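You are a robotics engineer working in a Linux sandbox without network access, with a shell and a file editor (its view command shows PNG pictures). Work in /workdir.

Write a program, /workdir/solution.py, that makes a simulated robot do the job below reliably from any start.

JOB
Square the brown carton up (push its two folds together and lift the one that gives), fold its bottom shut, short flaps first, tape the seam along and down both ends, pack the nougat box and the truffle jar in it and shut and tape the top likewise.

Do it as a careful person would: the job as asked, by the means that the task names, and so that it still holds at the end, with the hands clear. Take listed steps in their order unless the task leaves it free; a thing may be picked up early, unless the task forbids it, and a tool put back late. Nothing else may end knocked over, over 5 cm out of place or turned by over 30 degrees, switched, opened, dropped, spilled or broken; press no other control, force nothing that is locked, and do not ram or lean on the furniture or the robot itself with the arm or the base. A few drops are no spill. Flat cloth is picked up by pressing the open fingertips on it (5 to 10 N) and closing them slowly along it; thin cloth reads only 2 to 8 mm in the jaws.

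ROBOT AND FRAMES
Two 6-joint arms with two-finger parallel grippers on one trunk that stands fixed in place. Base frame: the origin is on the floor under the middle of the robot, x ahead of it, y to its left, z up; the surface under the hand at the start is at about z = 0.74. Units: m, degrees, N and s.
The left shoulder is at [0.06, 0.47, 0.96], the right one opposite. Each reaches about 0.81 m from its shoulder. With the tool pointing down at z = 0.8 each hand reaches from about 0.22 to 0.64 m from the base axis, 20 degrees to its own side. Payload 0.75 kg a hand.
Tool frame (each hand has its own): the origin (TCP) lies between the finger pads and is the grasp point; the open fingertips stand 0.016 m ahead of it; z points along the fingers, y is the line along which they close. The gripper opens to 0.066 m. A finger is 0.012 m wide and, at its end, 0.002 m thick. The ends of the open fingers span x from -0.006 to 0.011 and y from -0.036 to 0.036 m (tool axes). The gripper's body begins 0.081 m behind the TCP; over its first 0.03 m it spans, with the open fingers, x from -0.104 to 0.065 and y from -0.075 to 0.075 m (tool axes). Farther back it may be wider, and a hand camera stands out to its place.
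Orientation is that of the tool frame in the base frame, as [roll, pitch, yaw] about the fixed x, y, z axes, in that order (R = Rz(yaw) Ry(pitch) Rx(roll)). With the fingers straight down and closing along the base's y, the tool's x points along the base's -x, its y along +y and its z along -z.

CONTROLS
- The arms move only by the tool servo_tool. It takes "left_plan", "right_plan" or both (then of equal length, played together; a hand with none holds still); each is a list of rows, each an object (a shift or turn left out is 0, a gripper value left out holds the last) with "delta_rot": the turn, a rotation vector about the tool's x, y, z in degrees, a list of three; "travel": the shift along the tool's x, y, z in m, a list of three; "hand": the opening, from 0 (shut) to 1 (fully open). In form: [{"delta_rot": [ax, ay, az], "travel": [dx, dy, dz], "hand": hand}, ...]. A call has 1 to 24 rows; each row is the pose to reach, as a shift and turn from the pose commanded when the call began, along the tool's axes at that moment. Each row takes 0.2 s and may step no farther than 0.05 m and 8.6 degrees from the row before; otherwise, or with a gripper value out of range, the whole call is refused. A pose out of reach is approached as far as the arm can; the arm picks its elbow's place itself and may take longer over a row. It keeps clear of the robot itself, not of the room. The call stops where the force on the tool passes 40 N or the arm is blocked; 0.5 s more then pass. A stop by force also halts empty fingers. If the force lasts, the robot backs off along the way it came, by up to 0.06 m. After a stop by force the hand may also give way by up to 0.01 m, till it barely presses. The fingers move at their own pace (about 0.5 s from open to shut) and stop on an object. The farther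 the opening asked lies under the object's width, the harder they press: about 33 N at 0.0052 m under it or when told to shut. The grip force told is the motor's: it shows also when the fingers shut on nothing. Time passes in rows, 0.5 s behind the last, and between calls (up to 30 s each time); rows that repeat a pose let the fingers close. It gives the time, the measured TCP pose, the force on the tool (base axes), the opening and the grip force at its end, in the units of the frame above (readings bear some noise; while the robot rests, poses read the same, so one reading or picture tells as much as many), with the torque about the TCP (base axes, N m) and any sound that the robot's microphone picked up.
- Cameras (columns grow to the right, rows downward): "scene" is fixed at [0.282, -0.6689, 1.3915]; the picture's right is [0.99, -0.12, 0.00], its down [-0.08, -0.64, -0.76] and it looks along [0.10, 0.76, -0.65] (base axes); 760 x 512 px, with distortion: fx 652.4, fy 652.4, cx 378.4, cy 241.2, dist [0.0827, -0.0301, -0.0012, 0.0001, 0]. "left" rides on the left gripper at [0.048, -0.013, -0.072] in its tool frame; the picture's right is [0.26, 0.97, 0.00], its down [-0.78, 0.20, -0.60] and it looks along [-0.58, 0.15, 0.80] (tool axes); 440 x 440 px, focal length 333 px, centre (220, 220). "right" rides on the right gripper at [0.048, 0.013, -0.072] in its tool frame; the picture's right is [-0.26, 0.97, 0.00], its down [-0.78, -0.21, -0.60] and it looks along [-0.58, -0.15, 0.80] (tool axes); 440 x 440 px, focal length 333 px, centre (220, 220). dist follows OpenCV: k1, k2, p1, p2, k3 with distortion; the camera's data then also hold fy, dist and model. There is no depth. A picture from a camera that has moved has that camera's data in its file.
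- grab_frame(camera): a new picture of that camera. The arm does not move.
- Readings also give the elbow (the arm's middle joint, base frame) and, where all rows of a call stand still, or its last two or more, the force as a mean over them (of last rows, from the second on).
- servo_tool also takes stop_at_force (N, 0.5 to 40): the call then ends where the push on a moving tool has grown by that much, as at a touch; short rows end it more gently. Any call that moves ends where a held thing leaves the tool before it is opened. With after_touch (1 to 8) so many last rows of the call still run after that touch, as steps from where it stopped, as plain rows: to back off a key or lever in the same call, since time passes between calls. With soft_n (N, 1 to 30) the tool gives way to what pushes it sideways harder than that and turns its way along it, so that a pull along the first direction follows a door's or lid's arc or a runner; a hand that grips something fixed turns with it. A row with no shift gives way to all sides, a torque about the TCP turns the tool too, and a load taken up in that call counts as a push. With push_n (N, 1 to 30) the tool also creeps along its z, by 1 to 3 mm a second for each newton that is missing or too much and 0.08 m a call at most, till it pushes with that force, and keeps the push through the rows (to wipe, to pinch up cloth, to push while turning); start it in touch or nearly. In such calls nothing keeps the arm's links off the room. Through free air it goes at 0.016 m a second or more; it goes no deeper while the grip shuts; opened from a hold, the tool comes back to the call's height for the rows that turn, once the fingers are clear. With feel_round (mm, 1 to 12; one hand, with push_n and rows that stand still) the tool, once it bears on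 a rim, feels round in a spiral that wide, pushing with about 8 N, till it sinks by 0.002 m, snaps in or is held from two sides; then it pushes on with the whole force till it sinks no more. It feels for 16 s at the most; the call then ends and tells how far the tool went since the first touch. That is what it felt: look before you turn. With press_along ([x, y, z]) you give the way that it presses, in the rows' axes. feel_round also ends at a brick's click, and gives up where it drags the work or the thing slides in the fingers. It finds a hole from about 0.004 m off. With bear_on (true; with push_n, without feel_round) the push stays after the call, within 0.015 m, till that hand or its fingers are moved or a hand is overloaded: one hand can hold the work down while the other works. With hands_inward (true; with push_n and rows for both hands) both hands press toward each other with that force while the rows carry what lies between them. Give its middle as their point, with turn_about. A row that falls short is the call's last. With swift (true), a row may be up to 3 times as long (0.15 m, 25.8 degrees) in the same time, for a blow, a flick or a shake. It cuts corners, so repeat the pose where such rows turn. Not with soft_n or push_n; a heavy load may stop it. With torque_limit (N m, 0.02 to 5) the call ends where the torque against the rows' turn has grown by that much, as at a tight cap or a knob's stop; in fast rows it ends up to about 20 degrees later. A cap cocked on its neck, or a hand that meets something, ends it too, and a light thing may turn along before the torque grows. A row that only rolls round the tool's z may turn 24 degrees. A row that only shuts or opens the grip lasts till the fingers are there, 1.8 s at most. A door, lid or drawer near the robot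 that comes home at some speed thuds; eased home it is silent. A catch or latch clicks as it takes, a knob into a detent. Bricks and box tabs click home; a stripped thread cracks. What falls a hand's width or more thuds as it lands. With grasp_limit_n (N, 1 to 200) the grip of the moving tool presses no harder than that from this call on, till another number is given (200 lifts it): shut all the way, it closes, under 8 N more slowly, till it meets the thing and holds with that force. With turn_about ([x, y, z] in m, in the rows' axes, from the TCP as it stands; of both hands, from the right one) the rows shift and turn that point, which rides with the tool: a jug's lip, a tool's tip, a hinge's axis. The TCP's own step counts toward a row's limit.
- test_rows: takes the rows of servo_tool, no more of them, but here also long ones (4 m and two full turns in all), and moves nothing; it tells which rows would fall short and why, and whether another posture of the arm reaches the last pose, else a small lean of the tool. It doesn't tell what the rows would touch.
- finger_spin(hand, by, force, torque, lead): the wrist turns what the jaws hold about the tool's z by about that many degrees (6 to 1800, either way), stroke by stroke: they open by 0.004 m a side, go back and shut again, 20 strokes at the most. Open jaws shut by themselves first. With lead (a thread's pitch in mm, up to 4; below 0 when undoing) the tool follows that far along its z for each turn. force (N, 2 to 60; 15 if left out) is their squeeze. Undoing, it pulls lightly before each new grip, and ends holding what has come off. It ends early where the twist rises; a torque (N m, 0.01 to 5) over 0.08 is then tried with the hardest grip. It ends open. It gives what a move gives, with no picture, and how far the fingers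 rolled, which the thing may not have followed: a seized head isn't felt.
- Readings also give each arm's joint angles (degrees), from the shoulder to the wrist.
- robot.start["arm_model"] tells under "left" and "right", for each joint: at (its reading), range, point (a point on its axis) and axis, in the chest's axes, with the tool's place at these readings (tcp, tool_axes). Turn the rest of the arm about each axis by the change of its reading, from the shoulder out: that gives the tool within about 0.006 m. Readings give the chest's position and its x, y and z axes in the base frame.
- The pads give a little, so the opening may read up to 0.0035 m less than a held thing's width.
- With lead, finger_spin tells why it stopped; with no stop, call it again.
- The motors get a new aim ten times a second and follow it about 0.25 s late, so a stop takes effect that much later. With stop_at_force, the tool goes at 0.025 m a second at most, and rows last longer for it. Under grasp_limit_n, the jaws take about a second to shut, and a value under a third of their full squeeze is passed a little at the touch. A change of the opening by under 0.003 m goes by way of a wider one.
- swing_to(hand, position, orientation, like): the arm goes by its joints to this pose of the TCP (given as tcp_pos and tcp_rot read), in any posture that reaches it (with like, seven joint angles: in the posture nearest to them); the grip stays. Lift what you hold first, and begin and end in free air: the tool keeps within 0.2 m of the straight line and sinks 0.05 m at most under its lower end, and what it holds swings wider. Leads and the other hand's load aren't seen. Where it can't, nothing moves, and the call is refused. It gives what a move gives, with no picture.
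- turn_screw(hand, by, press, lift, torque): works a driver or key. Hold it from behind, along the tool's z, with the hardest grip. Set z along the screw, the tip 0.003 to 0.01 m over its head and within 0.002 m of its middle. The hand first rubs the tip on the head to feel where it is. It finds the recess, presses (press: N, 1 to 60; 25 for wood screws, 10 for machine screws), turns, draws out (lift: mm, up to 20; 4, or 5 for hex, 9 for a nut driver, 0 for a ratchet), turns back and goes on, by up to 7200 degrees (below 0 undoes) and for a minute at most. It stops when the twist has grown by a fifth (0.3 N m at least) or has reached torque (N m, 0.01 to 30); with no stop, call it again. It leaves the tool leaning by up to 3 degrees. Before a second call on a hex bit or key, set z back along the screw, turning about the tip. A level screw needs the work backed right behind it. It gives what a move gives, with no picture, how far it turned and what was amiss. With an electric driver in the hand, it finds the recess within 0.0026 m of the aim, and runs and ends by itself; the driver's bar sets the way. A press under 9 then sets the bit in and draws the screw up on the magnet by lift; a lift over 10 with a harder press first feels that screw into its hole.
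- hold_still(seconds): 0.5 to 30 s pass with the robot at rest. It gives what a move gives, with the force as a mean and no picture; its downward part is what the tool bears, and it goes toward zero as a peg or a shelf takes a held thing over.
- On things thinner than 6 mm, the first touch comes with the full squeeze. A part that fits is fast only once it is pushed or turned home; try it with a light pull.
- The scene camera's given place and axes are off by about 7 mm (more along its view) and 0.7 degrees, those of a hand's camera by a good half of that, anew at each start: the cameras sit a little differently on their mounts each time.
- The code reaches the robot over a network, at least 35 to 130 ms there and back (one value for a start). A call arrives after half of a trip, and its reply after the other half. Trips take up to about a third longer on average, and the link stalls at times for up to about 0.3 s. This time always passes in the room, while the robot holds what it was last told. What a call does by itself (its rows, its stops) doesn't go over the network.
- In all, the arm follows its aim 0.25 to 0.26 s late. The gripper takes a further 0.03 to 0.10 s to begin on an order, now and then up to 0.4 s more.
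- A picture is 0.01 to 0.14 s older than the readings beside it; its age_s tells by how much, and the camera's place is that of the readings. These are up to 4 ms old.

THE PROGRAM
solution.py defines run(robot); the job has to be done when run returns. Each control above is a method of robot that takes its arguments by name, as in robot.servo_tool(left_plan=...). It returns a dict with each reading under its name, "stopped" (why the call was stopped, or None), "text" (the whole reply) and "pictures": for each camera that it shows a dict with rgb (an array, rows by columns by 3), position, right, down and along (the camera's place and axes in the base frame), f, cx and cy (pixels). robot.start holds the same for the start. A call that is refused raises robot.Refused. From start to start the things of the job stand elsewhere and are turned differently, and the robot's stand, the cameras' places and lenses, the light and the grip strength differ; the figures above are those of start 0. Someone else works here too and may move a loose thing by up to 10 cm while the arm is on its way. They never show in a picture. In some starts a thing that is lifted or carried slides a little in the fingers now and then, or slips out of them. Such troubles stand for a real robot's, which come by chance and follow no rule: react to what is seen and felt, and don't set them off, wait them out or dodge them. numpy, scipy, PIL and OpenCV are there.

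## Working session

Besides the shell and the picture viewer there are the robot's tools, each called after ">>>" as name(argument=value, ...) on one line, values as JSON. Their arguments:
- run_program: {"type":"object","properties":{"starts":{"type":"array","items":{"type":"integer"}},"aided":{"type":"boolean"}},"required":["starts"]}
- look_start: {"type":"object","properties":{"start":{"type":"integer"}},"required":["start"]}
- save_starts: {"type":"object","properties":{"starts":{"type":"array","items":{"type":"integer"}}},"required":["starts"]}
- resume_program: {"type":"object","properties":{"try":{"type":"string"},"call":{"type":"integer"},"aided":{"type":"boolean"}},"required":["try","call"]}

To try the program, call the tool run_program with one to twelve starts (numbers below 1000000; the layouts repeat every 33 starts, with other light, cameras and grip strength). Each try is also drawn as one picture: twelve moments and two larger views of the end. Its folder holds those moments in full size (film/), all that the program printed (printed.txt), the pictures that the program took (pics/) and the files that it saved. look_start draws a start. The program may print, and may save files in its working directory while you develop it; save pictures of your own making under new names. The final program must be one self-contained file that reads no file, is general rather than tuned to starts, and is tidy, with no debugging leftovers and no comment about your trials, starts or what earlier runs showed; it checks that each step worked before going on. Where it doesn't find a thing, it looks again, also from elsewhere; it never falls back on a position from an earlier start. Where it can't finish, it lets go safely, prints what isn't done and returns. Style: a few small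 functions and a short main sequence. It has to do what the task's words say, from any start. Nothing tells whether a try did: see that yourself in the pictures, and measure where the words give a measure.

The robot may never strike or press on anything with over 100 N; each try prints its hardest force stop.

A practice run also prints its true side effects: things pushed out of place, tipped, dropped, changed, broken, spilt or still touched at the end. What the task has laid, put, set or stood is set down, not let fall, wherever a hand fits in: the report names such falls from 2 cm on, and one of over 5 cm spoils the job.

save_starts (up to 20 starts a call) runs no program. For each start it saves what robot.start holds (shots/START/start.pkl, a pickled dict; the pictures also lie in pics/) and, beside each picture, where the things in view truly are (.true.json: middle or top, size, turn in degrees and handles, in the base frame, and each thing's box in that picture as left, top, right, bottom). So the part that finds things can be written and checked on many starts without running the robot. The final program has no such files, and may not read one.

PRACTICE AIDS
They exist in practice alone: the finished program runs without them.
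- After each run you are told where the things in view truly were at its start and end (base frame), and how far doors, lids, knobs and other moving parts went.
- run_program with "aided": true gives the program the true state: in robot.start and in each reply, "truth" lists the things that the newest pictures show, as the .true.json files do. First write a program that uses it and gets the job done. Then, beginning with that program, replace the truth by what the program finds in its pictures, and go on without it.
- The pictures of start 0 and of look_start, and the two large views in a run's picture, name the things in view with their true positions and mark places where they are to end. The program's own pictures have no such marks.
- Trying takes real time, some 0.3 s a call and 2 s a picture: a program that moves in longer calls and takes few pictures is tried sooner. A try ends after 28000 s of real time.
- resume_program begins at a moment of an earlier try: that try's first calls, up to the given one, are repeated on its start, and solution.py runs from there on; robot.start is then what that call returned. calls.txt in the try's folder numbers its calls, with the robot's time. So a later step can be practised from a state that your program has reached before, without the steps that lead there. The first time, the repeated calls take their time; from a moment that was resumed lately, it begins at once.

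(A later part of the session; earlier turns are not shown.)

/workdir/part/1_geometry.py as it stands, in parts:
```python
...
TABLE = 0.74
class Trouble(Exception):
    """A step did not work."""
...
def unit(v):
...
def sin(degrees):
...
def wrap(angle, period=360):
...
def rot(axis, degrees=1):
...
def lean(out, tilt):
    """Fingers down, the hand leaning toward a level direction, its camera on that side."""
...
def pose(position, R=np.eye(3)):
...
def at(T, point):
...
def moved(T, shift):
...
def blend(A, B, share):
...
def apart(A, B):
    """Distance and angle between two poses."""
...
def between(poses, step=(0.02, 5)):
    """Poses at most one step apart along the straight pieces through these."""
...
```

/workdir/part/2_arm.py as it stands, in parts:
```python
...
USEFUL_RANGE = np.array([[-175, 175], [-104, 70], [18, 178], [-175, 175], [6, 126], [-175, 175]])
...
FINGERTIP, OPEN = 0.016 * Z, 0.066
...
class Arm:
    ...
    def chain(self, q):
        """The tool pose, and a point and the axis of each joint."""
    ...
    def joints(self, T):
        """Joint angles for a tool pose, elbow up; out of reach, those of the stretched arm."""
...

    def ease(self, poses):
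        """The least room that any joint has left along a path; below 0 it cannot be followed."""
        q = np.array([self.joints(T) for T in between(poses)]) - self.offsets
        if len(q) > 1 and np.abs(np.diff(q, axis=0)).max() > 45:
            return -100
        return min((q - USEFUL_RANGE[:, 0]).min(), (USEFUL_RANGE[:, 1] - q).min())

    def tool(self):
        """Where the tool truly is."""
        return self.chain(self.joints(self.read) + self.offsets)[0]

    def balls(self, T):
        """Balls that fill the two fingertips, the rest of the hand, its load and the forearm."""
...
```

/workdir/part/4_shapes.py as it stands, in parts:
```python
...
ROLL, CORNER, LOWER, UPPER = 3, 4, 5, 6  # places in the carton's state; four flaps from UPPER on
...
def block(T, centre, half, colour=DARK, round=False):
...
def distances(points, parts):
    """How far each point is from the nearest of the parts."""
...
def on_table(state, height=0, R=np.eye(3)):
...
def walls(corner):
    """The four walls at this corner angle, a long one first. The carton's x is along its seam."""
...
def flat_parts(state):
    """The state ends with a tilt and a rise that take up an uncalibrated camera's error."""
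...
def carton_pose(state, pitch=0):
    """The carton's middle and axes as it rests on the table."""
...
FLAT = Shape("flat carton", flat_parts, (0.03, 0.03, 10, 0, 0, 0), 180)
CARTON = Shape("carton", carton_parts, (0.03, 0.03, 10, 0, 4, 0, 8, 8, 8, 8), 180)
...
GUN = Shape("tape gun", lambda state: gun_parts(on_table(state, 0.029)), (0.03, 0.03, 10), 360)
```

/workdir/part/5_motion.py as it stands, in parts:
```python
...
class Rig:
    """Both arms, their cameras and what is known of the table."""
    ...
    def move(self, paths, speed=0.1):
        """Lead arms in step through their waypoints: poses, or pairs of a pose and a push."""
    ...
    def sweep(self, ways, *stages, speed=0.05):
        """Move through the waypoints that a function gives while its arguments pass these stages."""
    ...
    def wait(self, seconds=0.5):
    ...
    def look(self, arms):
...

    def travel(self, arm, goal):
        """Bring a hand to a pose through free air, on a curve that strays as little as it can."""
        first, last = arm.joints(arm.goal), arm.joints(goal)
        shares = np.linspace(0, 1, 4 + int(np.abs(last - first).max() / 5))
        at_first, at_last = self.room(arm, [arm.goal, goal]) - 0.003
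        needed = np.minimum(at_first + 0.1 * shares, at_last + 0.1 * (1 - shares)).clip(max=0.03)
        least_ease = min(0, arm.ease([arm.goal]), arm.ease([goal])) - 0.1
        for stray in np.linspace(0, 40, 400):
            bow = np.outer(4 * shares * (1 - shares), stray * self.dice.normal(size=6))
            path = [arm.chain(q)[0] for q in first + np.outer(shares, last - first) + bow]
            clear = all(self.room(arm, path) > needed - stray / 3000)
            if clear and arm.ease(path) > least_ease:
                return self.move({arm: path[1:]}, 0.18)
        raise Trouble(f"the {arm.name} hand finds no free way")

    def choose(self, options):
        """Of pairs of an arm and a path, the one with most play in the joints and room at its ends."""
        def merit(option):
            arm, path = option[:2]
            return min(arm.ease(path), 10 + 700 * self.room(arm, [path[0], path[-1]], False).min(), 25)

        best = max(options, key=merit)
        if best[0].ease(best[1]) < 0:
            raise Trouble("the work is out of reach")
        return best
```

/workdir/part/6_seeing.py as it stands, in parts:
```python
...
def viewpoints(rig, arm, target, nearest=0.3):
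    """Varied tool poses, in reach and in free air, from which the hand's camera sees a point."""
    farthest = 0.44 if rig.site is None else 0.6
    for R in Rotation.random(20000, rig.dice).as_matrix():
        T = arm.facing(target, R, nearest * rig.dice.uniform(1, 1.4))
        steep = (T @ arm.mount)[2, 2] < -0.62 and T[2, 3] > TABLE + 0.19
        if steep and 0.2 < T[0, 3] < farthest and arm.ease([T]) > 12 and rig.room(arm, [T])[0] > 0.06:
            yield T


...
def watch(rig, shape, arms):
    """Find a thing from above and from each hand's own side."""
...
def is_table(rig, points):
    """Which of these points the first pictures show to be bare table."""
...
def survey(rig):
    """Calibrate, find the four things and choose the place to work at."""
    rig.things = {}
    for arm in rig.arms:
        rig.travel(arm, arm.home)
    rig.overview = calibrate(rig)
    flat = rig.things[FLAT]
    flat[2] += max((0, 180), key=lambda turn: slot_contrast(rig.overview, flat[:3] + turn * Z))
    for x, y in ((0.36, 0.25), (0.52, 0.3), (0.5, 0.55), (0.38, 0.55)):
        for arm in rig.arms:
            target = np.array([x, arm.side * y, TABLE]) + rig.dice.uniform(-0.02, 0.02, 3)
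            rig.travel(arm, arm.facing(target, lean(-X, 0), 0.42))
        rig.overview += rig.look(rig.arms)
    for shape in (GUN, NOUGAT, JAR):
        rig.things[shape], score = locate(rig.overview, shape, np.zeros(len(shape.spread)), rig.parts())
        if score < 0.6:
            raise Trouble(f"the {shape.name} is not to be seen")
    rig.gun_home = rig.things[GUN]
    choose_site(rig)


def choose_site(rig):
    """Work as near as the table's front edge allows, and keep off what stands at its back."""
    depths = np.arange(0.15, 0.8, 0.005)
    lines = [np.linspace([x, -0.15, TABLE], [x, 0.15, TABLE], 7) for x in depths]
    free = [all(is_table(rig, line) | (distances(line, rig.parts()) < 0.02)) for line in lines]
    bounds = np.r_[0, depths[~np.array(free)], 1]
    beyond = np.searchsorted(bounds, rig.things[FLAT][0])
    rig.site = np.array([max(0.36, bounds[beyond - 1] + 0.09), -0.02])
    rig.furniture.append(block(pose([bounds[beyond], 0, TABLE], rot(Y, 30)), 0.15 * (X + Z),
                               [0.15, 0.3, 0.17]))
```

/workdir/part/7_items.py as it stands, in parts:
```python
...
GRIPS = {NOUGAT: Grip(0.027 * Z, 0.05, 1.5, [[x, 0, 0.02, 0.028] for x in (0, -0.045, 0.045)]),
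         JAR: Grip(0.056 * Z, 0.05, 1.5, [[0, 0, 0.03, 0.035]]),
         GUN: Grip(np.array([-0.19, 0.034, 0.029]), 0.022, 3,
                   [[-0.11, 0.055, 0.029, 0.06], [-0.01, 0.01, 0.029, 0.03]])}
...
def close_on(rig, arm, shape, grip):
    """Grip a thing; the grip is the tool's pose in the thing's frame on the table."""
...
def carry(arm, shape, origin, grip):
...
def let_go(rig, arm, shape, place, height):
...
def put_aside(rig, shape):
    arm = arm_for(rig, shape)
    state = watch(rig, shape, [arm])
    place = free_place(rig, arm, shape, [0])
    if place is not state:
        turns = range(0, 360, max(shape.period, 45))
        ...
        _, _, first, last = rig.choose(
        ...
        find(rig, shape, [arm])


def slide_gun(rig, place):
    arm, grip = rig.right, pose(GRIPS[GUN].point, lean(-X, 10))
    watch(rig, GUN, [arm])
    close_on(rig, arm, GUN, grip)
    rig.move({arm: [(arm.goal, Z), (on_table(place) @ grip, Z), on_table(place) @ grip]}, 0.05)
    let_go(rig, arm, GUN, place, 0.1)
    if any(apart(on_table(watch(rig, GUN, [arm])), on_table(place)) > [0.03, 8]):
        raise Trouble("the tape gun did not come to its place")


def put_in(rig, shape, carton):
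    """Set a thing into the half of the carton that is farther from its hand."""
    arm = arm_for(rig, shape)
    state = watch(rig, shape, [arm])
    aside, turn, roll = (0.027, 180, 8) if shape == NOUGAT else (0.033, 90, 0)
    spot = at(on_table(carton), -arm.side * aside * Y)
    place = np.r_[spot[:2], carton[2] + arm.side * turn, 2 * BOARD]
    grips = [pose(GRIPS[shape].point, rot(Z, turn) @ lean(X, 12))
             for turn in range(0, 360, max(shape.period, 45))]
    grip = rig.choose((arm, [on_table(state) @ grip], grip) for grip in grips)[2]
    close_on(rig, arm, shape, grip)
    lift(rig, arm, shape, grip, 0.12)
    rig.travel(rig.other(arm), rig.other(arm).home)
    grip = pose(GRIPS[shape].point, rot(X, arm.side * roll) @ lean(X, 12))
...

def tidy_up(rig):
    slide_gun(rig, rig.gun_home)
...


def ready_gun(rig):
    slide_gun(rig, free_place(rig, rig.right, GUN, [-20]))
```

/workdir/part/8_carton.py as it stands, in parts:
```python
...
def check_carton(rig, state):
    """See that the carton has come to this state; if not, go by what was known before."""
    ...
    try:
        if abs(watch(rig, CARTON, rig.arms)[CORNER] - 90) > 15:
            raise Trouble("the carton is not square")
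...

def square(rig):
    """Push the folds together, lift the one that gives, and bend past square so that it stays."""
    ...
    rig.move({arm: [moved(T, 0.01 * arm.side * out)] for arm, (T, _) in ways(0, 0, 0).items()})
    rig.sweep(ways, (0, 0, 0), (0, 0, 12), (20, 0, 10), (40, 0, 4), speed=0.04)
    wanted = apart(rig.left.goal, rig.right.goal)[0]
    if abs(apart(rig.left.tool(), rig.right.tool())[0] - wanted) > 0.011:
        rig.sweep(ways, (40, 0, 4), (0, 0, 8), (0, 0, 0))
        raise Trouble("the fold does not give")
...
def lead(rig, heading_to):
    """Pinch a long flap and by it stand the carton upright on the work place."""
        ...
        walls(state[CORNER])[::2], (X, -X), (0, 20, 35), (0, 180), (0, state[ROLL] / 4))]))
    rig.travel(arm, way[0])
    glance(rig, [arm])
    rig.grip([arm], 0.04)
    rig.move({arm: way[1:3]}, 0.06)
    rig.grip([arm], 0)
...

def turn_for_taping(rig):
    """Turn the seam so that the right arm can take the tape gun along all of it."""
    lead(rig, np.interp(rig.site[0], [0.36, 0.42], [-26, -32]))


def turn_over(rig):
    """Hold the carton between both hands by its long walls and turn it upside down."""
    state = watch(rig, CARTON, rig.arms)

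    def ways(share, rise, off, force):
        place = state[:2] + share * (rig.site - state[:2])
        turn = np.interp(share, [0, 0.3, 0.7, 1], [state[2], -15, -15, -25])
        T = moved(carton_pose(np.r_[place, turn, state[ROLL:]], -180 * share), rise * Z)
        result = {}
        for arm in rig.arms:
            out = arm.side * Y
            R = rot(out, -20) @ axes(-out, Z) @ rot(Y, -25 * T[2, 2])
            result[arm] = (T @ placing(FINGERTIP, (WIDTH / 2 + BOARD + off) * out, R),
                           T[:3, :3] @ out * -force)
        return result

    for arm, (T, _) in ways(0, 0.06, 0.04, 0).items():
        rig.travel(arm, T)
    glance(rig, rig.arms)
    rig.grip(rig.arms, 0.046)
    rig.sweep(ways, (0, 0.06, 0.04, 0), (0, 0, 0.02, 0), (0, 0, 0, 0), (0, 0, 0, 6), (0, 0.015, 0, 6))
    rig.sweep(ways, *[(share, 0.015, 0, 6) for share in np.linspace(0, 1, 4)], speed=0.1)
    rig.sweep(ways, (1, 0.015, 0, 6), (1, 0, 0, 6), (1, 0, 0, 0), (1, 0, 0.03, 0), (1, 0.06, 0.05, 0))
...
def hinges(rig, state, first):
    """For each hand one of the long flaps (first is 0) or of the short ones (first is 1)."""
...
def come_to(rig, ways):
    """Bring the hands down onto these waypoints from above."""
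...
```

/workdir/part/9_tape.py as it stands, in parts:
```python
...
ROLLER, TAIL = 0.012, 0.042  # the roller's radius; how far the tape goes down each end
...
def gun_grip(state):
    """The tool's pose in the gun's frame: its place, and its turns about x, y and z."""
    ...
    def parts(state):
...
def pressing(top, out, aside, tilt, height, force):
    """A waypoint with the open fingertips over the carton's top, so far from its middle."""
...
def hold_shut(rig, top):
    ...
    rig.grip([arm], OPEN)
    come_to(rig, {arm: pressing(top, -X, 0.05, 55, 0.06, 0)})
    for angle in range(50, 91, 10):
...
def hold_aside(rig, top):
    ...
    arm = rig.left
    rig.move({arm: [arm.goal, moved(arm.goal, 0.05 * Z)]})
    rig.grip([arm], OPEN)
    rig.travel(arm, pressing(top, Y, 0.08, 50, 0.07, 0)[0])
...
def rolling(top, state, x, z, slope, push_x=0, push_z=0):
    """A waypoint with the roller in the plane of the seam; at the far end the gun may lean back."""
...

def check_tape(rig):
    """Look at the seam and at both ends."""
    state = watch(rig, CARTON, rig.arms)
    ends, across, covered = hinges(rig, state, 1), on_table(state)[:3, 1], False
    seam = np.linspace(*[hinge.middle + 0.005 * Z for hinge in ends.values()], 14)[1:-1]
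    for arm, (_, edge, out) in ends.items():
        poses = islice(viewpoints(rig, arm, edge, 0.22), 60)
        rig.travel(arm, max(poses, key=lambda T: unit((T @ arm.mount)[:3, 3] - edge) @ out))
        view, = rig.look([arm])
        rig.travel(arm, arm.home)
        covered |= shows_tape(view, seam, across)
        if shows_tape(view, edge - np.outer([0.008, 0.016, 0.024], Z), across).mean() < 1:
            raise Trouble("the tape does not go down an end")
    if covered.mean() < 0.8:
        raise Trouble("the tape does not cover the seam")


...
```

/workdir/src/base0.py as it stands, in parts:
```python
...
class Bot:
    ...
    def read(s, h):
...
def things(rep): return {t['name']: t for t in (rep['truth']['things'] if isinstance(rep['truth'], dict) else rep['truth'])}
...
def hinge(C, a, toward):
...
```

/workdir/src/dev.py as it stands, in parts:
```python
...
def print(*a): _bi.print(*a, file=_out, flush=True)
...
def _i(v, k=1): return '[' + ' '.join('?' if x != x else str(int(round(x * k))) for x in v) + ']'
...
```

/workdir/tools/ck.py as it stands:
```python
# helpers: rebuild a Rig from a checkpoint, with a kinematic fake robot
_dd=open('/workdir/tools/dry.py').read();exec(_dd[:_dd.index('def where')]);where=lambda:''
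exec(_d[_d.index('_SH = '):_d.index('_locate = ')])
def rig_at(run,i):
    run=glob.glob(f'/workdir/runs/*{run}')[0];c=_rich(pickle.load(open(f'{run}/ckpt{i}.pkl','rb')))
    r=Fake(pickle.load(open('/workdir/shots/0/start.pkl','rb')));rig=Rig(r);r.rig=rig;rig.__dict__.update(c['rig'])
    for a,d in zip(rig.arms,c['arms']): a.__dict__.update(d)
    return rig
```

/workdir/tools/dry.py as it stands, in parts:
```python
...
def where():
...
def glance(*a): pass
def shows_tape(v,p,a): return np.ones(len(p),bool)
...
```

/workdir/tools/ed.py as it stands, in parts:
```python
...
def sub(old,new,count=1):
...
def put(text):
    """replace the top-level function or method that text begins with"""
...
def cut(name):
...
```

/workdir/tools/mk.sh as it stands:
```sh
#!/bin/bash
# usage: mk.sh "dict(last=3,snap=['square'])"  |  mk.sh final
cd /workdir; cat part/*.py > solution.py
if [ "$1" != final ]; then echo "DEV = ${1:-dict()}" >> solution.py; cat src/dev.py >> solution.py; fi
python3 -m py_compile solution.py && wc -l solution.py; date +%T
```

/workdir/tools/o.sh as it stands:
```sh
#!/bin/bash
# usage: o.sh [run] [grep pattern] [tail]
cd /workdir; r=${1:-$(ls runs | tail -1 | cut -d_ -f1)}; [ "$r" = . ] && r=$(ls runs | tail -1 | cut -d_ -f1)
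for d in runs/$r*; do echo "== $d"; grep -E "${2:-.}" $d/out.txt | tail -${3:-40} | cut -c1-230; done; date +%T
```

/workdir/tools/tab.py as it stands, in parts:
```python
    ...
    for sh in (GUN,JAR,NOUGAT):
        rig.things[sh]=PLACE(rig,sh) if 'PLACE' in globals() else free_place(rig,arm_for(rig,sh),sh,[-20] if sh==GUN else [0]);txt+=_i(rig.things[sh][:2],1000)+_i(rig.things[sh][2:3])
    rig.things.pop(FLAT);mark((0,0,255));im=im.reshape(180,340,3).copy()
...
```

```bash
cd /workdir && cp -r part /tmp/part_067 && python3 - <<'E'
exec(open('tools/ed.py').read())
put('''
    def room(self, arm, poses):
        """For each pose, how far each of the arm's balls stays from all that is around it."""
        other = self.other(arm)
        own, others = np.vstack([arm.balls(T) for T in poses]), other.balls(other.goal)
        to_other = np.linalg.norm(own[:, None, :3] - others[:, :3], axis=2) - others[:, 3]
        gaps = np.minimum(to_other.min(1), distances(own[:, :3], self.furniture + self.parts()))
        return (gaps - own[:, 3]).reshape(len(poses), -1)
''')
put('''
    def travel(self, arm, goal):
        """Bring a hand to a pose through free air, on a curve that strays as little as it can."""
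        first, last = arm.joints(arm.goal), arm.joints(goal)
        shares = np.linspace(0, 1, 7 + 2 * int(np.abs(last - first).max() / 5))[:, None]
        at_first, at_last = self.room(arm, [arm.goal, goal]) - 0.003
        needed = np.minimum(at_first + 0.1 * shares, at_last + 0.1 * (1 - shares)).clip(max=0.03)
        least_ease = min(0, arm.ease([arm.goal]), arm.ease([goal])) - 0.1
        for stray in np.linspace(0, 40, 400):
            bow = 4 * shares * (1 - shares) * stray * self.dice.normal(size=6)
            path = [arm.chain(q)[0] for q in first + shares * (last - first) + bow]
            clear = np.all(self.room(arm, path) > needed - stray / 3000)
            if clear and arm.ease(path) > least_ease:
                return self.move({arm: path[2::2]}, 0.18)
        raise Trouble(f"the {arm.name} hand finds no free way")
''')
put('''
    def choose(self, options):
        """Of pairs of an arm and a path, the one with most play in the joints and room at its ends."""
        def merit(option):
            arm, path = option[:2]
            room = self.room(arm, [path[0], path[-1]])[:, 2:].min()
            return min(arm.ease(path), 10 + 700 * room, 25)

        best = max(options, key=merit)
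        if best[0].ease(best[1]) < 0:
            raise Trouble("the work is out of reach")
        return best
''')
sub('rig.room(arm, [T])[0]','rig.room(arm, [T]).min()',2)
sub('''    rig.gun_home = rig.things[GUN]
''','')
sub('rig.site = np.array([max(0.36, bounds[beyond - 1] + 0.09), -0.02])','''front, back = bounds[beyond - 1:beyond + 1]
    rig.site = np.array([max(front + 0.09, np.clip(back - 0.19, 0.36, 0.38)), -0.02])''')
sub('''block(pose([bounds[beyond], 0, TABLE], rot(Y, 30)), 0.15 * (X + Z),
                               [0.15, 0.3, 0.17]))''','block(pose([back, 0, TABLE], rot(Y, 30)), 0.15 * (X + Z), [0.15, 0.3, 0.17]))')
put('''
def free_place(rig, arm, shape, turn):
    """The nearest place on bare table where a thing is out of the way of the work."""
    now = rig.things[shape]
    others, flat = rig.parts(but=shape), flat_parts(rig.things[FLAT])

    def merit(state):
        corners = [X + Y, X - Y, Y - X, -X - Y]
        points = np.vstack([at(part.frame, corners) for part in shape.parts(state)])
        points[:, 2] = TABLE
        around = np.vstack([points + 0.02 * d for d in (X, -X, Y, -Y)])
        bare = is_table(rig, around) | (distances(around, rig.parts()) < 0.05)
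        grip = at(on_table(state), GRIPS[shape].point)
        margins = [np.abs(points[:, 1] - rig.site[1]).min() - 0.38, bare.mean() - 1,
                   distances(points, flat).min() - 0.1, distances(points, others).min() - 0.08,
                   0.51 - np.linalg.norm((grip - arm.shoulder)[:2]),
                   grip[0] - (0.42 if shape == GUN else 0.31)]
        return min(margins) - 0.02 * np.linalg.norm(state[:2] - now[:2])

    grid = product(np.arange(0.24, 0.7, 0.03), arm.side * np.arange(0.33, 0.75, 0.03))
    return max([np.r_[spot, turn, now[3:]] for spot in grid] + [now] * (shape != GUN), key=merit)
''')
sub('free_place(rig, arm, shape, [0])','free_place(rig, arm, shape, 0)')
put('''
def slide_gun(rig, place):
    arm, grip = rig.right, pose(GRIPS[GUN].point, lean(-X, 10))
    close_on(rig, arm, GUN, grip)
    rig.move({arm: [(arm.goal, Z), (on_table(place) @ grip, Z), on_table(place) @ grip]}, 0.05)
    let_go(rig, arm, GUN, place, 0.1)
    if any(apart(on_table(watch(rig, GUN, [arm])), on_table(place)) > [0.03, 8]):
        raise Trouble("the tape gun did not come to its place")


def ready_gun(rig):
    state = watch(rig, GUN, [rig.right])
    if rig.gun_home is None:
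        rig.gun_home = state
    slide_gun(rig, free_place(rig, rig.right, GUN, -20))


def TIDY(rig):
    watch(rig, GUN, [rig.right])
    slide_gun(rig, rig.gun_home)
    for arm in rig.arms:
        rig.travel(arm, arm.home)
'''.replace('def ready_gun','def READY'))
cut('tidy_up');cut('ready_gun');sub('def READY','def ready_gun');sub('def TIDY','def tidy_up')
sub('pressing(top, -X, 0.05, 55,','pressing(top, -X, 0.05, 50,',2)
sub('(0, 0, 12), (20, 0, 10), (40, 0, 4), speed','(0, 0, 12), (20, 0, 12), (40, 0, 5), speed')
sub('rig.sweep(ways, (40, 0, 4), ','rig.sweep(ways, (40, 0, 5), ',2)
put('''
def check_tape(rig):
    """Look at the seam from above and at both ends."""
    state = watch(rig, CARTON, rig.arms)
    ends, across, views = hinges(rig, state, 1), on_table(state)[:3, 1], rig.look(rig.arms)
    for arm, (_, edge, out) in ends.items():
        poses = islice(viewpoints(rig, arm, edge, 0.22), 60)
        rig.travel(arm, max(poses, key=lambda T: unit((T @ arm.mount)[:3, 3] - edge) @ out))
        views += rig.look([arm])
        rig.travel(arm, arm.home)
        if not all(shows_tape(views[-1], edge - np.outer([0.008, 0.016, 0.024], Z), across)):
            raise Trouble("the tape does not go down an end")
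    seam = np.linspace(*[hinge.middle + 0.005 * Z for hinge in ends.values()], 14)[1:-1]
    if np.any([shows_tape(view, seam, across) for view in views], axis=0).mean() < 0.8:
        raise Trouble("the tape does not cover the seam")
''')
put('''
def turn_for_taping(rig):
    """Turn the seam so that the right arm can take the tape gun along all of it."""
    lead(rig, np.interp(rig.site[0], [0.36, 0.42], [-26, -32]))


def true_up(rig, state):
    """Hang a skewed carton from its short flaps, bend it the other way and set it down square."""
    goal = np.r_[rig.site, state[2] + wrap(-90 - state[2], 180), 0, 90, state[LOWER:]]
    pair = walls(90)[1::2]

    def ways(share, rise, past):
        stage = state + share * (goal - state)
        T = moved(carton_pose(stage), (0.057 + rise) * Z)
        pair = walls(stage[CORNER] + past * np.sign(90 - state[CORNER]))[1::2]
        return {arm: T @ pose(wall.middle + wall.height * Z, lean(-arm.side * wall.along, 0))
                for arm, wall in zip(rig.arms, pair[::1 if sin(goal[2]) > 0 else -1])}

    come_to(rig, {arm: (T, 0 * Z) for arm, T in ways(0, 0, 0).items()})
    rig.grip(rig.arms, 0)
    rig.sweep(ways, (0, 0, 0), (0, 0.008, 0), (1, 0.008, 0), (1, 0.008, 42))
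    rig.wait(6)
    rig.sweep(ways, (1, 0.008, 42), (1, 0.008, 0), (1, 0, 0))
    rig.grip(rig.arms, 0.04)
    rig.sweep(ways, (1, 0, 0), (1, 0.06, 0))
    check_carton(rig, goal)
'''.replace("    pair = walls(90)[1::2]\n",""))
sub('lean(-arm.side * wall.along, 0)','lean(arm.side * wall.along, 0)')
sub('''    state = watch(rig, CARTON, rig.arms)
    flaps = hinges(rig, state, 1)
''','''    if abs(watch(rig, CARTON, rig.arms)[CORNER] - 90) > 6 and not rig.things[CARTON][LOWER]:
        true_up(rig, rig.things[CARTON])
    state = rig.things[CARTON]
    flaps = hinges(rig, state, 1)
''')
E
sed -i 's/\[-20\] if sh==GUN else \[0\]/-20 if sh==GUN else 0/' tools/tab.py
cat > tools/dry_extra.py <<'E'
STR=[]
def tv(s,arm,goal):
    n=[0];room=Rig.room
    def r(s,*a): n[0]+=1;return room(s,*a)
    Rig.room=r
    try: return _tv(s,arm,goal)
    finally:
        Rig.room=room
        if n[0]>int(os.environ.get('STRAY',100)): s.robot.worst[(where(),arm.name[0]+' STRAY')]=(n[0],'')
Rig.travel=tv
E
(OMP_NUM_THREADS=1 LIM=3 python3 tools/dry.py 0 2 3 5 10 16 > /tmp/a.txt 2>&1 & OMP_NUM_THREADS=1 LIM=3 python3 tools/dry.py 19 22 23 24 29 31 > /tmp/b.txt 2>&1; wait); cat /tmp/a.txt /tmp/b.txt; V=1 OMP_NUM_THREADS=1 python3 tools/tab.py 067_start16 067_start22 067_start23 059_start24 059_start5
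```

```text
0 [ 0.36 -0.02] t=996 stand_up>lead>travel r PLATE 2 mm; stand_up>lead r STRAY 142 ; tape>draw_tape>hold_aside l STRAY 180 ; tape>draw_tape>roll r PLATE -18 mm
2 [ 0.38 -0.02] t=1041 stand_up>lead>travel r PLATE 2 mm; stand_up>lead r STRAY 167 ; tape>draw_tape>hold_aside l STRAY 122 ; tape>draw_tape>roll r PLATE 2 mm
3 [ 0.36 -0.02] t=1017 stand_up>lead>travel r PLATE 2 mm; stand_up>lead r STRAY 142 ; tape>draw_tape>hold_aside l STRAY 184 ; tape>draw_tape>roll r PLATE -18 mm
5 [ 0.37 -0.02] t=1023 stand_up>lead>travel r PLATE 2 mm; stand_up>lead r STRAY 142 ; tape>draw_tape>hold_aside l STRAY 116 ; tape>draw_tape>roll r PLATE -8 mm
10 [ 0.405 -0.02 ] t=1015 stand_up>lead>travel l PLATE 3 mm; stand_up>lead l PLATE 3 mm; tape>draw_tape>hold_aside l STRAY 154 
16 [ 0.38 -0.02] t=1005 stand_up>lead>travel r PLATE 2 mm; stand_up>lead r STRAY 171 ; tape>draw_tape>hold_aside l STRAY 122 ; tape>draw_tape>roll r PLATE 2 mm
19 [ 0.415 -0.02 ] t=1000 stand_up>lead>travel l PLATE 3 mm; stand_up>lead l PLATE 3 mm; tape>draw_tape>hold_aside l STRAY 217 
22 [ 0.38 -0.02] t=1019 stand_up>lead>travel r PLATE 2 mm; stand_up>lead r STRAY 171 ; tape>draw_tape>hold_aside l STRAY 122 ; tape>draw_tape>roll r PLATE 2 mm
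23 [ 0.395 -0.02 ] t=1006 stand_up>lead>travel r PLATE 3 mm; stand_up>lead r STRAY 171 ; tape>draw_tape>hold_aside l STRAY 166 
24 [ 0.38 -0.02] t=1042 line_up r PLATE -1 mm; stand_up>lead>travel r PLATE 2 mm; stand_up>lead r STRAY 167 ; tape>draw_tape>hold_aside l STRAY 144 ; tape>draw_tape>roll r PLATE 2 mm
29 [ 0.36 -0.02] t=1047 stand_up>lead>travel r PLATE 2 mm; stand_up>lead r STRAY 142 ; tape>draw_tape>hold_aside l STRAY 161 ; tape>draw_tape>roll r PLATE -18 mm
31 [ 0.36 -0.02] t=1055 line_up>flank>travel l PLATE 0 mm; stand_up>lead>travel r PLATE 2 mm; stand_up>lead r STRAY 138 ; tape>draw_tape>hold_aside l STRAY 142 ; tape>draw_tape>roll r PLATE -18 mm
067_start16 [600 -510][-20][330 -480][0][480 390][0]
067_start22 [570 -510][-20][300 -480][0][420 390][0]
067_start23 [690 -540][-20][420 -540][0][510 420][0]
059_start24 [660 -510][-20][330 -480][0][390 420][0]
059_start5 [660 -540][-20][330 -540][0][510 390][0]
```

```bash
cd /workdir && OMP_NUM_THREADS=1 python3 - <<'E'
import sys
exec(open('/workdir/tools/ck.py').read())
for i in (10,17):
  rig=rig_at('067_start16',i);rig.things.pop(GUN)
  st=rig.things[CARTON];st[0]=.375;top=carton_pose(st)@pose(.052*Z);l=rig.left;l.opening=OPEN
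  state=np.array([-.193,.034,0,0,48,0]);carry(rig.right,GUN,None,moved(gun_grip(state),.029*Z));rig.right.goal=rolling(top,state,.03,ROLLER,70)[0]
  A=moved(pressing(top,-X,.05,50,0,0)[0],.05*Z);B=pressing(top,Y,.08,50,.07,0)[0]
  print(_i(st[2:]),l.joints(A).round(),l.joints(B).round())
  for name,P in (('joint',[l.chain(q)[0] for q in np.linspace(l.joints(A),l.joints(B),11)]),('arc',[pressing(top,rot(Z,-90*s)@-X,.05+.03*s,50,.05+.02*s,0)[0] for s in np.linspace(0,1,11)]),('blend',[blend(A,B,s) for s in np.linspace(0,1,11)])):
    r=rig.room(l,P);print(name,_i(r.min(1),1000),r.argmin(1),round(l.ease(P)))
    c=rig.things.pop(CARTON);r=rig.room(l,P);print('   no carton',_i(r.min(1),1000),r.argmin(1));rig.things[CARTON]=c
E
```

```text
[-25 0 89 0 53 85 52 89] [-73.  17.  97.  56.  43. -82.] [-33.  31.  71. -51.  77.  94.]
joint [-2 -6 -12 -14 -22 -25 -25 -19 -3 24 32] [7 7 7 2 7 7 7 7 7 7 1] 35
   no carton [-2 -6 -12 -13 -22 -25 -25 -19 -3 24 32] [7 7 7 7 7 7 7 7 7 7 1]
arc [-2 8 13 18 17 18 26 35 40 36 32] [7 7 0 0 0 0 0 0 1 1 1] 5
   no carton [-2 8 19 30 38 45 47 44 40 36 32] [7 7 7 7 7 7 1 1 1 1 1]
blend [-2 2 10 16 20 18 22 30 31 31 32] [7 7 7 7 0 0 0 0 1 1 1] 6
   no carton [-2 2 10 16 21 30 32 31 31 31 32] [7 7 7 7 7 7 1 1 1 1 1]
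[-22 0 90 90 44 35 44 83] [-74.  26.  97.  65.  42. -98.] [-34.  33.  81. -55.  66. 101.]
joint [-2 -5 -8 -18 -16 -16 -16 -12 0 25 31] [7 7 2 2 7 7 7 7 7 7 1] 34
   no carton [-2 -5 -8 -10 -16 -16 -16 -12 0 25 32] [7 7 7 7 7 7 7 7 7 7 1]
arc [-2 3 7 16 15 11 16 26 36 36 31] [7 0 0 0 0 0 0 0 0 1 1] -100
   no carton [-2 8 19 30 38 45 47 44 40 36 32] [7 7 7 7 7 7 1 1 1 1 1]
blend [-2 2 6 14 19 13 13 20 31 31 31] [7 7 0 0 0 0 0 0 1 1 1] -100
   no carton [-2 2 10 16 21 30 32 31 31 31 32] [7 7 7 7 7 7 1 1 1 1 1]
```

```bash
cd /workdir && python3 - <<'E'
exec(open('tools/ed.py').read())
put('''
    def ease(self, poses):
        """The least play that any joint has left along a path; below 0 it cannot be followed."""
        q = np.array([self.joints(T) for T in between(poses)])
        return -100 if np.any(np.abs(np.diff(q, axis=0)) > 45) else self.play(q)

    def play(self, q):
        motors = q - self.offsets
        return min((motors - USEFUL_RANGE[:, 0]).min(), (USEFUL_RANGE[:, 1] - motors).min())
''')
put('''
    def travel(self, arm, goal):
        """Bring a hand to a pose through free air; its way is bowed at random until it is clear."""
        first, last = arm.joints(arm.goal), arm.joints(goal)
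        shares = np.linspace(0, 1, 7 + 2 * int(np.abs(last - first).max() / 5))[:, None]
        at_first, at_last = self.room(arm, [arm.goal, goal]) - 0.003
        needed = np.minimum(at_first + 0.1 * shares, at_last + 0.1 * (1 - shares)).clip(max=0.03)
        least_play = min(0, arm.play(first), arm.play(last)) - 0.1
        best_bow, least_fault = np.zeros(6), np.inf
        for stray in np.linspace(0, 40, 400):
            bow = self.dice.uniform(0.7, 1.1) * best_bow + self.dice.normal(0, stray ** 0.75, 6)
            q = first + shares * (last - first + 4 * (1 - shares) * bow)
            path = [arm.chain(angles)[0] for angles in q]
            lack = np.r_[(needed - self.room(arm, path)).max(1), (least_play - arm.play(q)) / 200]
            if lack.max() <= stray / 3000:
                return self.move({arm: path[2::2]}, 0.18)
            if lack.clip(0).sum() < least_fault:
                best_bow, least_fault = bow, lack.clip(0).sum()
        raise Trouble(f"the {arm.name} hand finds no free way")
''')
sub('''    rig.move({arm: [arm.goal, moved(arm.goal, 0.05 * Z)]})
    rig.grip([arm], OPEN)''','''    rig.move({arm: [arm.goal, pressing(top, -X, 0.05, 58, 0.05, 0)]})
    rig.grip([arm], OPEN)''')
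sub('''    rig.travel(arm, way[0])
    glance(rig, [arm])
    rig.grip([arm], 0.04)
    rig.move({arm: way[1:3]}, 0.06)''','''    rig.travel(arm, moved(way[0], 0.06 * sin(state[ROLL]) * Z))
    glance(rig, [arm])
    rig.grip([arm], 0.04)
    rig.move({arm: way[:3]}, 0.06)''')
E
cat > tools/dry_extra.py <<'E'
def tv(s,arm,goal):
    n=[0,0];room=Rig.room
    def r(s,*a): n[0]+=1;n[1]=sys._getframe(1).f_locals.get('bow',0);return room(s,*a)
    Rig.room=r
    try: return _tv(s,arm,goal)
    finally:
        Rig.room=room
        if n[0]>int(os.environ.get('STRAY',50)): s.robot.worst[(where(),arm.name[0]+' STRAY')]=(n[0],f'bow{np.abs(n[1]).max():.0f}')
Rig.travel=tv
E
(OMP_NUM_THREADS=1 LIM=3 python3 tools/dry.py 0 2 3 5 10 16 > /tmp/a.txt 2>&1 & OMP_NUM_THREADS=1 LIM=3 python3 tools/dry.py 19 22 23 24 29 31 > /tmp/b.txt 2>&1; wait); cat /tmp/a.txt /tmp/b.txt | sed 's/[^;]*PLATE[^;]*;\?//g'; STRAY=12 OMP_NUM_THREADS=1 LIM=3 python3 tools/dry.py 0
```

```text
0 [ 0.36 -0.02] t=995 tape>draw_tape>hold_aside l STRAY 60 bow22;
2 [ 0.38 -0.02] t=1042 tape>draw_tape>hold_aside l STRAY 60 bow11;
3 [ 0.36 -0.02] t=1008 tape>draw_tape>hold_aside l STRAY 59 bow14;
5 [ 0.37 -0.02] t=1007 tape>draw_tape>hold_aside l STRAY 66 bow18;
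 tape>draw_tape>hold_aside l STRAY 51 bow10
16 [ 0.38 -0.02] t=1007 tape>draw_tape>hold_aside l STRAY 60 bow11;
 tape>draw_tape>hold_aside l STRAY 65 bow11
22 [ 0.38 -0.02] t=1020 tape>draw_tape>hold_aside l STRAY 60 bow11;
23 [ 0.395 -0.02 ] t=1001 tape>draw_tape>hold_aside l STRAY 55 bow16
 tape>draw_tape>hold_aside l STRAY 60 bow11;
29 [ 0.36 -0.02] t=1026 tape>draw_tape>hold_aside l STRAY 66 bow15;
 tape>draw_tape>hold_aside l STRAY 66 bow15;
0 [ 0.36 -0.02] t=995 stand_up>lead r STRAY 20 bow7; tape>draw_tape>hold_aside l STRAY 60 bow22; tape>lay_gun_down r STRAY 36 bow6; turn_over>check_carton>watch l STRAY 15 bow3; turn_over>check_carton>watch r STRAY 13 bow3; pack>put_in>set_down r STRAY 28 bow9; tape>draw_tape>roll r PLATE -18 mm
```

```bash
cd /workdir && tools/mk.sh "dict(tries=2,last=8,snap=['true_up'])"; grep -n "" runs/067_start25/calls.txt | sed -n '289,298p;330,338p' | cut -d: -f2 | tr '\n' ';'
```

```text
1568 solution.py
21:37:33
289 578.9 s swing_to;290 579.7 s swing_to;291 580.4 s servo_tool;292 582.4 s servo_tool;293 583.1 s servo_tool;294 585.2 s servo_tool;295 589.7 s servo_tool;296 595.1 s servo_tool;297 600.1 s servo_tool;298 604.7 s servo_tool;330 674.5 s swing_to;331 675.2 s servo_tool;332 677.2 s servo_tool;333 677.9 s servo_tool;334 679.9 s servo_tool;335 685.2 s servo_tool;336 690.6 s servo_tool;337 695.6 s servo_tool;338 700.2 s servo_tool;
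```

>>> resume_program(try="runs/067_start25", call=257, aided=true)

```text
start 25: the program ran to its end; ended at 673 s after 86 calls; force stops 0; side effects: none; picture: runs/068_start25/film.png
truly, at the start (base frame, m): brown carton middle [0.403, 0.065, 0.742], turned -78.0 degrees; nougat box middle [0.511, 0.275, 0.757], turned 19.0 degrees; brown carton inside top [0.36, 0.056, 0.813], turned -78.0 degrees; truffle jar middle [0.482, -0.209, 0.776], turned -63.0 degrees; brown carton back bottom flap middle [0.349, -0.09, 0.751], turned to 0.0 degrees (shut 90.0, open 0.0); brown carton right bottom flap middle [0.359, -0.119, 0.744], turned to -0.0 degrees (shut 90.0, open 0.0); brown carton back wall middle [0.433, -0.071, 0.751], turned to 178.0 degrees (shut 90.0, open 0.0); brown carton right wall middle [0.44, -0.101, 0.744], turned to 2.0 degrees (shut 90.0, open 0.0); brown carton left wall middle [0.397, 0.095, 0.748], turned to 2.0 degrees (shut 90.0, open 0.0); brown carton left bottom flap middle [0.316, 0.077, 0.748], turned to 0.0 degrees (shut 90.0, open 0.0); brown carton left top flap middle [0.477, 0.112, 0.748], turned to 0.0 degrees (shut 90.0, open 0.0); brown carton front bottom flap middle [0.319, 0.047, 0.742], turned to 0.0 degrees (shut 90.0, open 0.0); brown carton front top flap middle [0.488, 0.084, 0.742], turned to 0.0 degrees (shut 90.0, open 0.0); brown carton back top flap middle [0.518, -0.053, 0.751], turned to 0.0 degrees (shut 90.0, open 0.0); brown carton right top flap middle [0.52, -0.083, 0.744], turned to -0.0 degrees (shut 90.0, open 0.0); red tape gun middle [0.487, -0.365, 0.769], turned 3.0 degrees
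truly, at the end (base frame, m): brown carton middle [0.329, -0.084, 0.861], turned -26.0 degrees; nougat box middle [0.51, 0.394, 0.757], turned 180.0 degrees; brown carton inside top [0.361, -0.019, 0.906], turned -26.0 degrees; truffle jar middle [0.366, -0.567, 0.776], turned 127.0 degrees; brown carton front bottom flap middle [0.329, -0.084, 0.948], turned to -0.8 degrees (shut 90.0, open 0.0); brown carton back bottom flap middle [0.398, 0.042, 0.948], turned to 0.8 degrees (shut 90.0, open 0.0); brown carton left bottom flap middle [0.303, 0.007, 0.913], turned to 82.4 degrees (shut 90.0, open 0.0); brown carton right bottom flap middle [0.424, -0.049, 0.913], turned to 82.5 degrees (shut 90.0, open 0.0); brown carton left wall middle [0.272, 0.024, 0.861], turned to 87.3 degrees (shut 90.0, open 0.0); brown carton back wall middle [0.398, 0.042, 0.861], turned to 92.7 degrees (shut 90.0, open 0.0); brown carton right wall middle [0.455, -0.065, 0.861], turned to 87.3 degrees (shut 90.0, open 0.0); brown carton front top flap middle [0.329, -0.084, 0.775], turned to 0.2 degrees (shut 90.0, open 0.0); brown carton left top flap middle [0.272, 0.024, 0.779], turned to -0.0 degrees (shut 90.0, open 0.0); brown carton back top flap middle [0.397, 0.042, 0.775], turned to 1.1 degrees (shut 90.0, open 0.0); brown carton right top flap middle [0.455, -0.065, 0.779], turned to 0.5 degrees (shut 90.0, open 0.0)
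truly, parts that move: brown carton back bottom flap turns from 90 (shut) to 0 (open) degrees: 0 at the start, -10.6 to 15.8 on the way, 0.8 at the end; brown carton right bottom flap turns from 90 (shut) to 0 (open) degrees: -0 at the start, -1 to 138.8 on the way, 82.5 at the end; brown carton back wall turns from 90 (shut) to 0 (open) degrees: 178 at the start, 45 to 178 on the way, 92.7 at the end; brown carton right wall turns from 90 (shut) to 0 (open) degrees: 2 at the start, 2 to 135 on the way, 87.3 at the end; brown carton left wall turns from 90 (shut) to 0 (open) degrees: 2 at the start, 2 to 135 on the way, 87.3 at the end; brown carton left bottom flap turns from 90 (shut) to 0 (open) degrees: 0 at the start, -0.6 to 138.6 on the way, 82.4 at the end; brown carton left top flap turns from 90 (shut) to 0 (open) degrees: 0 at the start, 0 to 0 on the way, -0 at the end; brown carton front bottom flap turns from 90 (shut) to 0 (open) degrees: 0 at the start, -0.8 to 8 on the way, -0.8 at the end
```

```bash
cd /workdir && tools/o.sh; python3 tools/tr.py $(ls runs | tail -1) 258 310 | cut -c1-190
```

```text
== runs/068_start25
resume /workdir/runs/067_start25/key7.pkl 0.0010000000000001397
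#263 carton [383 17] [-104 0 77 0 1 2 2 -2] s=0.97 (1s) | C[385 21 861] h-104 up0 a77 B[1 0 1 -1] T[2 0 0 0]
#263 carton [383 17] [-104 0 77 0 1 2 2 -2] s=0.97 (1s) | C[385 21 861] h-104 up0 a77 B[1 0 1 -1] T[2 0 0 0]
#294 carton [361 -20] [-90 0 90 0 -1 -1 3 2] s=0.97 (1s) | C[364 -17 861] h-90 up0 a90 B[1 -1 1 0] T[1 0 0 0]
#294 carton [361 -20] [-90 0 90 0 -1 -1 3 2] s=0.97 (1s) | C[364 -17 861] h-90 up0 a90 B[1 -1 1 0] T[1 0 0 0]
#319 carton [362 -19] [-89 0 89 0 -1 86 2 87] s=0.97 (1s) | C[364 -16 861] h-89 up0 a89 B[0 82 1 82] T[1 0 1 0]
#319 carton [362 -19] [-89 0 89 0 -2 89 2 92] s=0.97 (1s) | C[364 -16 861] h-89 up0 a89 B[0 82 1 82] T[1 0 1 0]
DONE 7 folding the short bottom flaps call=320 t=629 C[364 -16 861] h-89 up0 a89 B[0 82 1 82] T[1 0 1 0]
#326 carton [362 -19] [-89 0 89 0 -1 91 1 96] s=0.97 (0s) | C[364 -16 861] h-89 up0 a89 B[0 82 1 82] T[1 0 1 0]
#326 carton [362 -19] [-89 0 89 0 -1 93 1 100] s=0.97 (0s) | C[364 -16 861] h-89 up0 a89 B[0 82 1 82] T[1 0 1 0]
#341 carton [361 -25] [-26 0 87 0 -1 96 -1 100] s=0.97 (1s) | C[364 -21 861] h-26 up0 a87 B[-1 82 1 82] T[0 0 1 0]
#341 carton [361 -25] [-26 0 87 0 -1 100 -1 100] s=0.97 (1s) | C[364 -21 861] h-26 up0 a87 B[-1 82 1 82] T[0 0 1 0]
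DONE 8 turning the carton call=342 t=673 C[364 -21 861] h-26 up0 a87 B[-1 82 1 82] T[0 0 1 0]
END 343 C[364 -21 861] h-26 up0 a87 B[-1 82 1 82] T[0 0 1 0]
21:46:13
#270 come_to l[409 118 952]d[1 3 2] r[357 -82 948]d[-1 -1 -2] C[385 21 861] h-104 up0 a77 B[1 0 1 -1] T[2 0 0 0]  
#272 grip l[408 117 950]d[0 2 0] r[356 -82 946]d[-1 -1 -3] C[384 21 861] h-104 up0 a77 B[1 -1 1 0] T[2 0 0 0]  
#274 true_up l[409 116 959]d[1 1 1] r[357 -81 959]d[0 -1 1] C[386 20 872] h-104 up1 a78 B[1 -1 1 1] T[2 0 0 0]  
#276 true_up l[361 82 956]d[1 1 -2] r[361 -122 957]d[1 0 -1] C[364 -17 870] h-90 up1 a90 B[1 0 1 1] T[2 0 0 0]  
#278 true_up l[357 81 957]d[-2 0 -1] r[364 -122 958]d[3 -1 1] C[364 -19 871] h-88 up2 a129 B[1 -1 1 2] T[2 0 0 0]  
#281 true_up l[359 82 960]d[-1 1 2] r[361 -122 956]d[1 -1 -2] C[363 -16 871] h-90 up0 a89 B[1 0 1 0] T[2 0 0 0]  
#283 true_up l[361 82 950]d[1 0 0] r[361 -122 950]d[1 -1 1] C[364 -18 864] h-90 up1 a90 B[1 -1 1 1] T[1 0 0 0]  
#285 grip l[360 82 950]d[0 0 0] r[361 -122 950]d[1 0 0] C[364 -17 861] h-90 up0 a90 B[1 -1 1 0] T[1 0 0 0]  
#287 true_up l[361 82 1010]d[1 0 0] r[361 -123 1010]d[1 -1 1] C[364 -17 861] h-90 up0 a90 B[1 -1 1 0] T[1 0 0 0]  
#300 come_to l[362 112 960]d[0 1 0] r[361 -153 961]d[0 -1 0] C[364 -17 861] h-90 up0 a90 B[1 -1 1 0] T[1 0 0 0]  
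#301 fold_shor l[362 90 958]d[1 0 1] r[362 -130 958]d[1 -1 0] C[364 -17 861] h-90 up0 a90 B[1 -1 1 0] T[1 0 0 0]  
#302 fold_shor l[366 76 954]d[5 4 -1] r[366 -116 954]d[5 -4 -1] C[363 -16 861] h-90 up0 a89 B[1 12 1 13] T[1 0 0 0]  
#303 fold_shor l[366 51 940]d[5 5 -3] r[367 -92 942]d[6 -6 -1] C[364 -16 861] h-90 up0 a89 B[1 44 1 47] T[1 0 0 0]  
#304 fold_shor l[367 31 918]d[5 6 -1] r[367 -71 919]d[5 -7 0] C[364 -16 861] h-90 up0 a89 B[1 83 1 85] T[1 0 1 0]  
#305 fold_shor l[367 28 902]d[5 0 10] r[366 -66 902]d[5 2 10] C[364 -16 861] h-90 up0 a89 B[1 104 0 104] T[1 0 0 0]  
#306 fold_shor l[361 54 947]d[-1 -1 0] r[361 -93 946]d[-1 2 -1] C[363 -16 861] h-90 up0 a89 B[0 55 1 55] T[1 0 0 0]  
#307 fold_shor l[361 64 928]d[0 -1 1] r[361 -104 927]d[0 0 -1] C[363 -16 861] h-90 up0 a89 B[0 55 1 55] T[1 0 0 0]  
#308 fold_shor l[366 54 911]d[5 5 1] r[366 -93 911]d[5 -5 1] C[367 -16 861] h-89 up0 a89 B[0 99 1 98] T[-1 0 3 0]  
#309 fold_shor l[361 56 894]d[0 0 1] r[361 -94 893]d[0 1 0] C[366 -16 861] h-89 up0 a89 B[0 139 1 138] T[0 0 2 0]  
```

```bash
cd /workdir && python3 - <<'E'
exec(open('tools/ed.py').read())
sub('[CORNER] - 90) > 15:','[CORNER] - 90) > 25:')
E
tools/mk.sh "dict(tries=3)"
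```

```text
1568 solution.py
21:51:12
```

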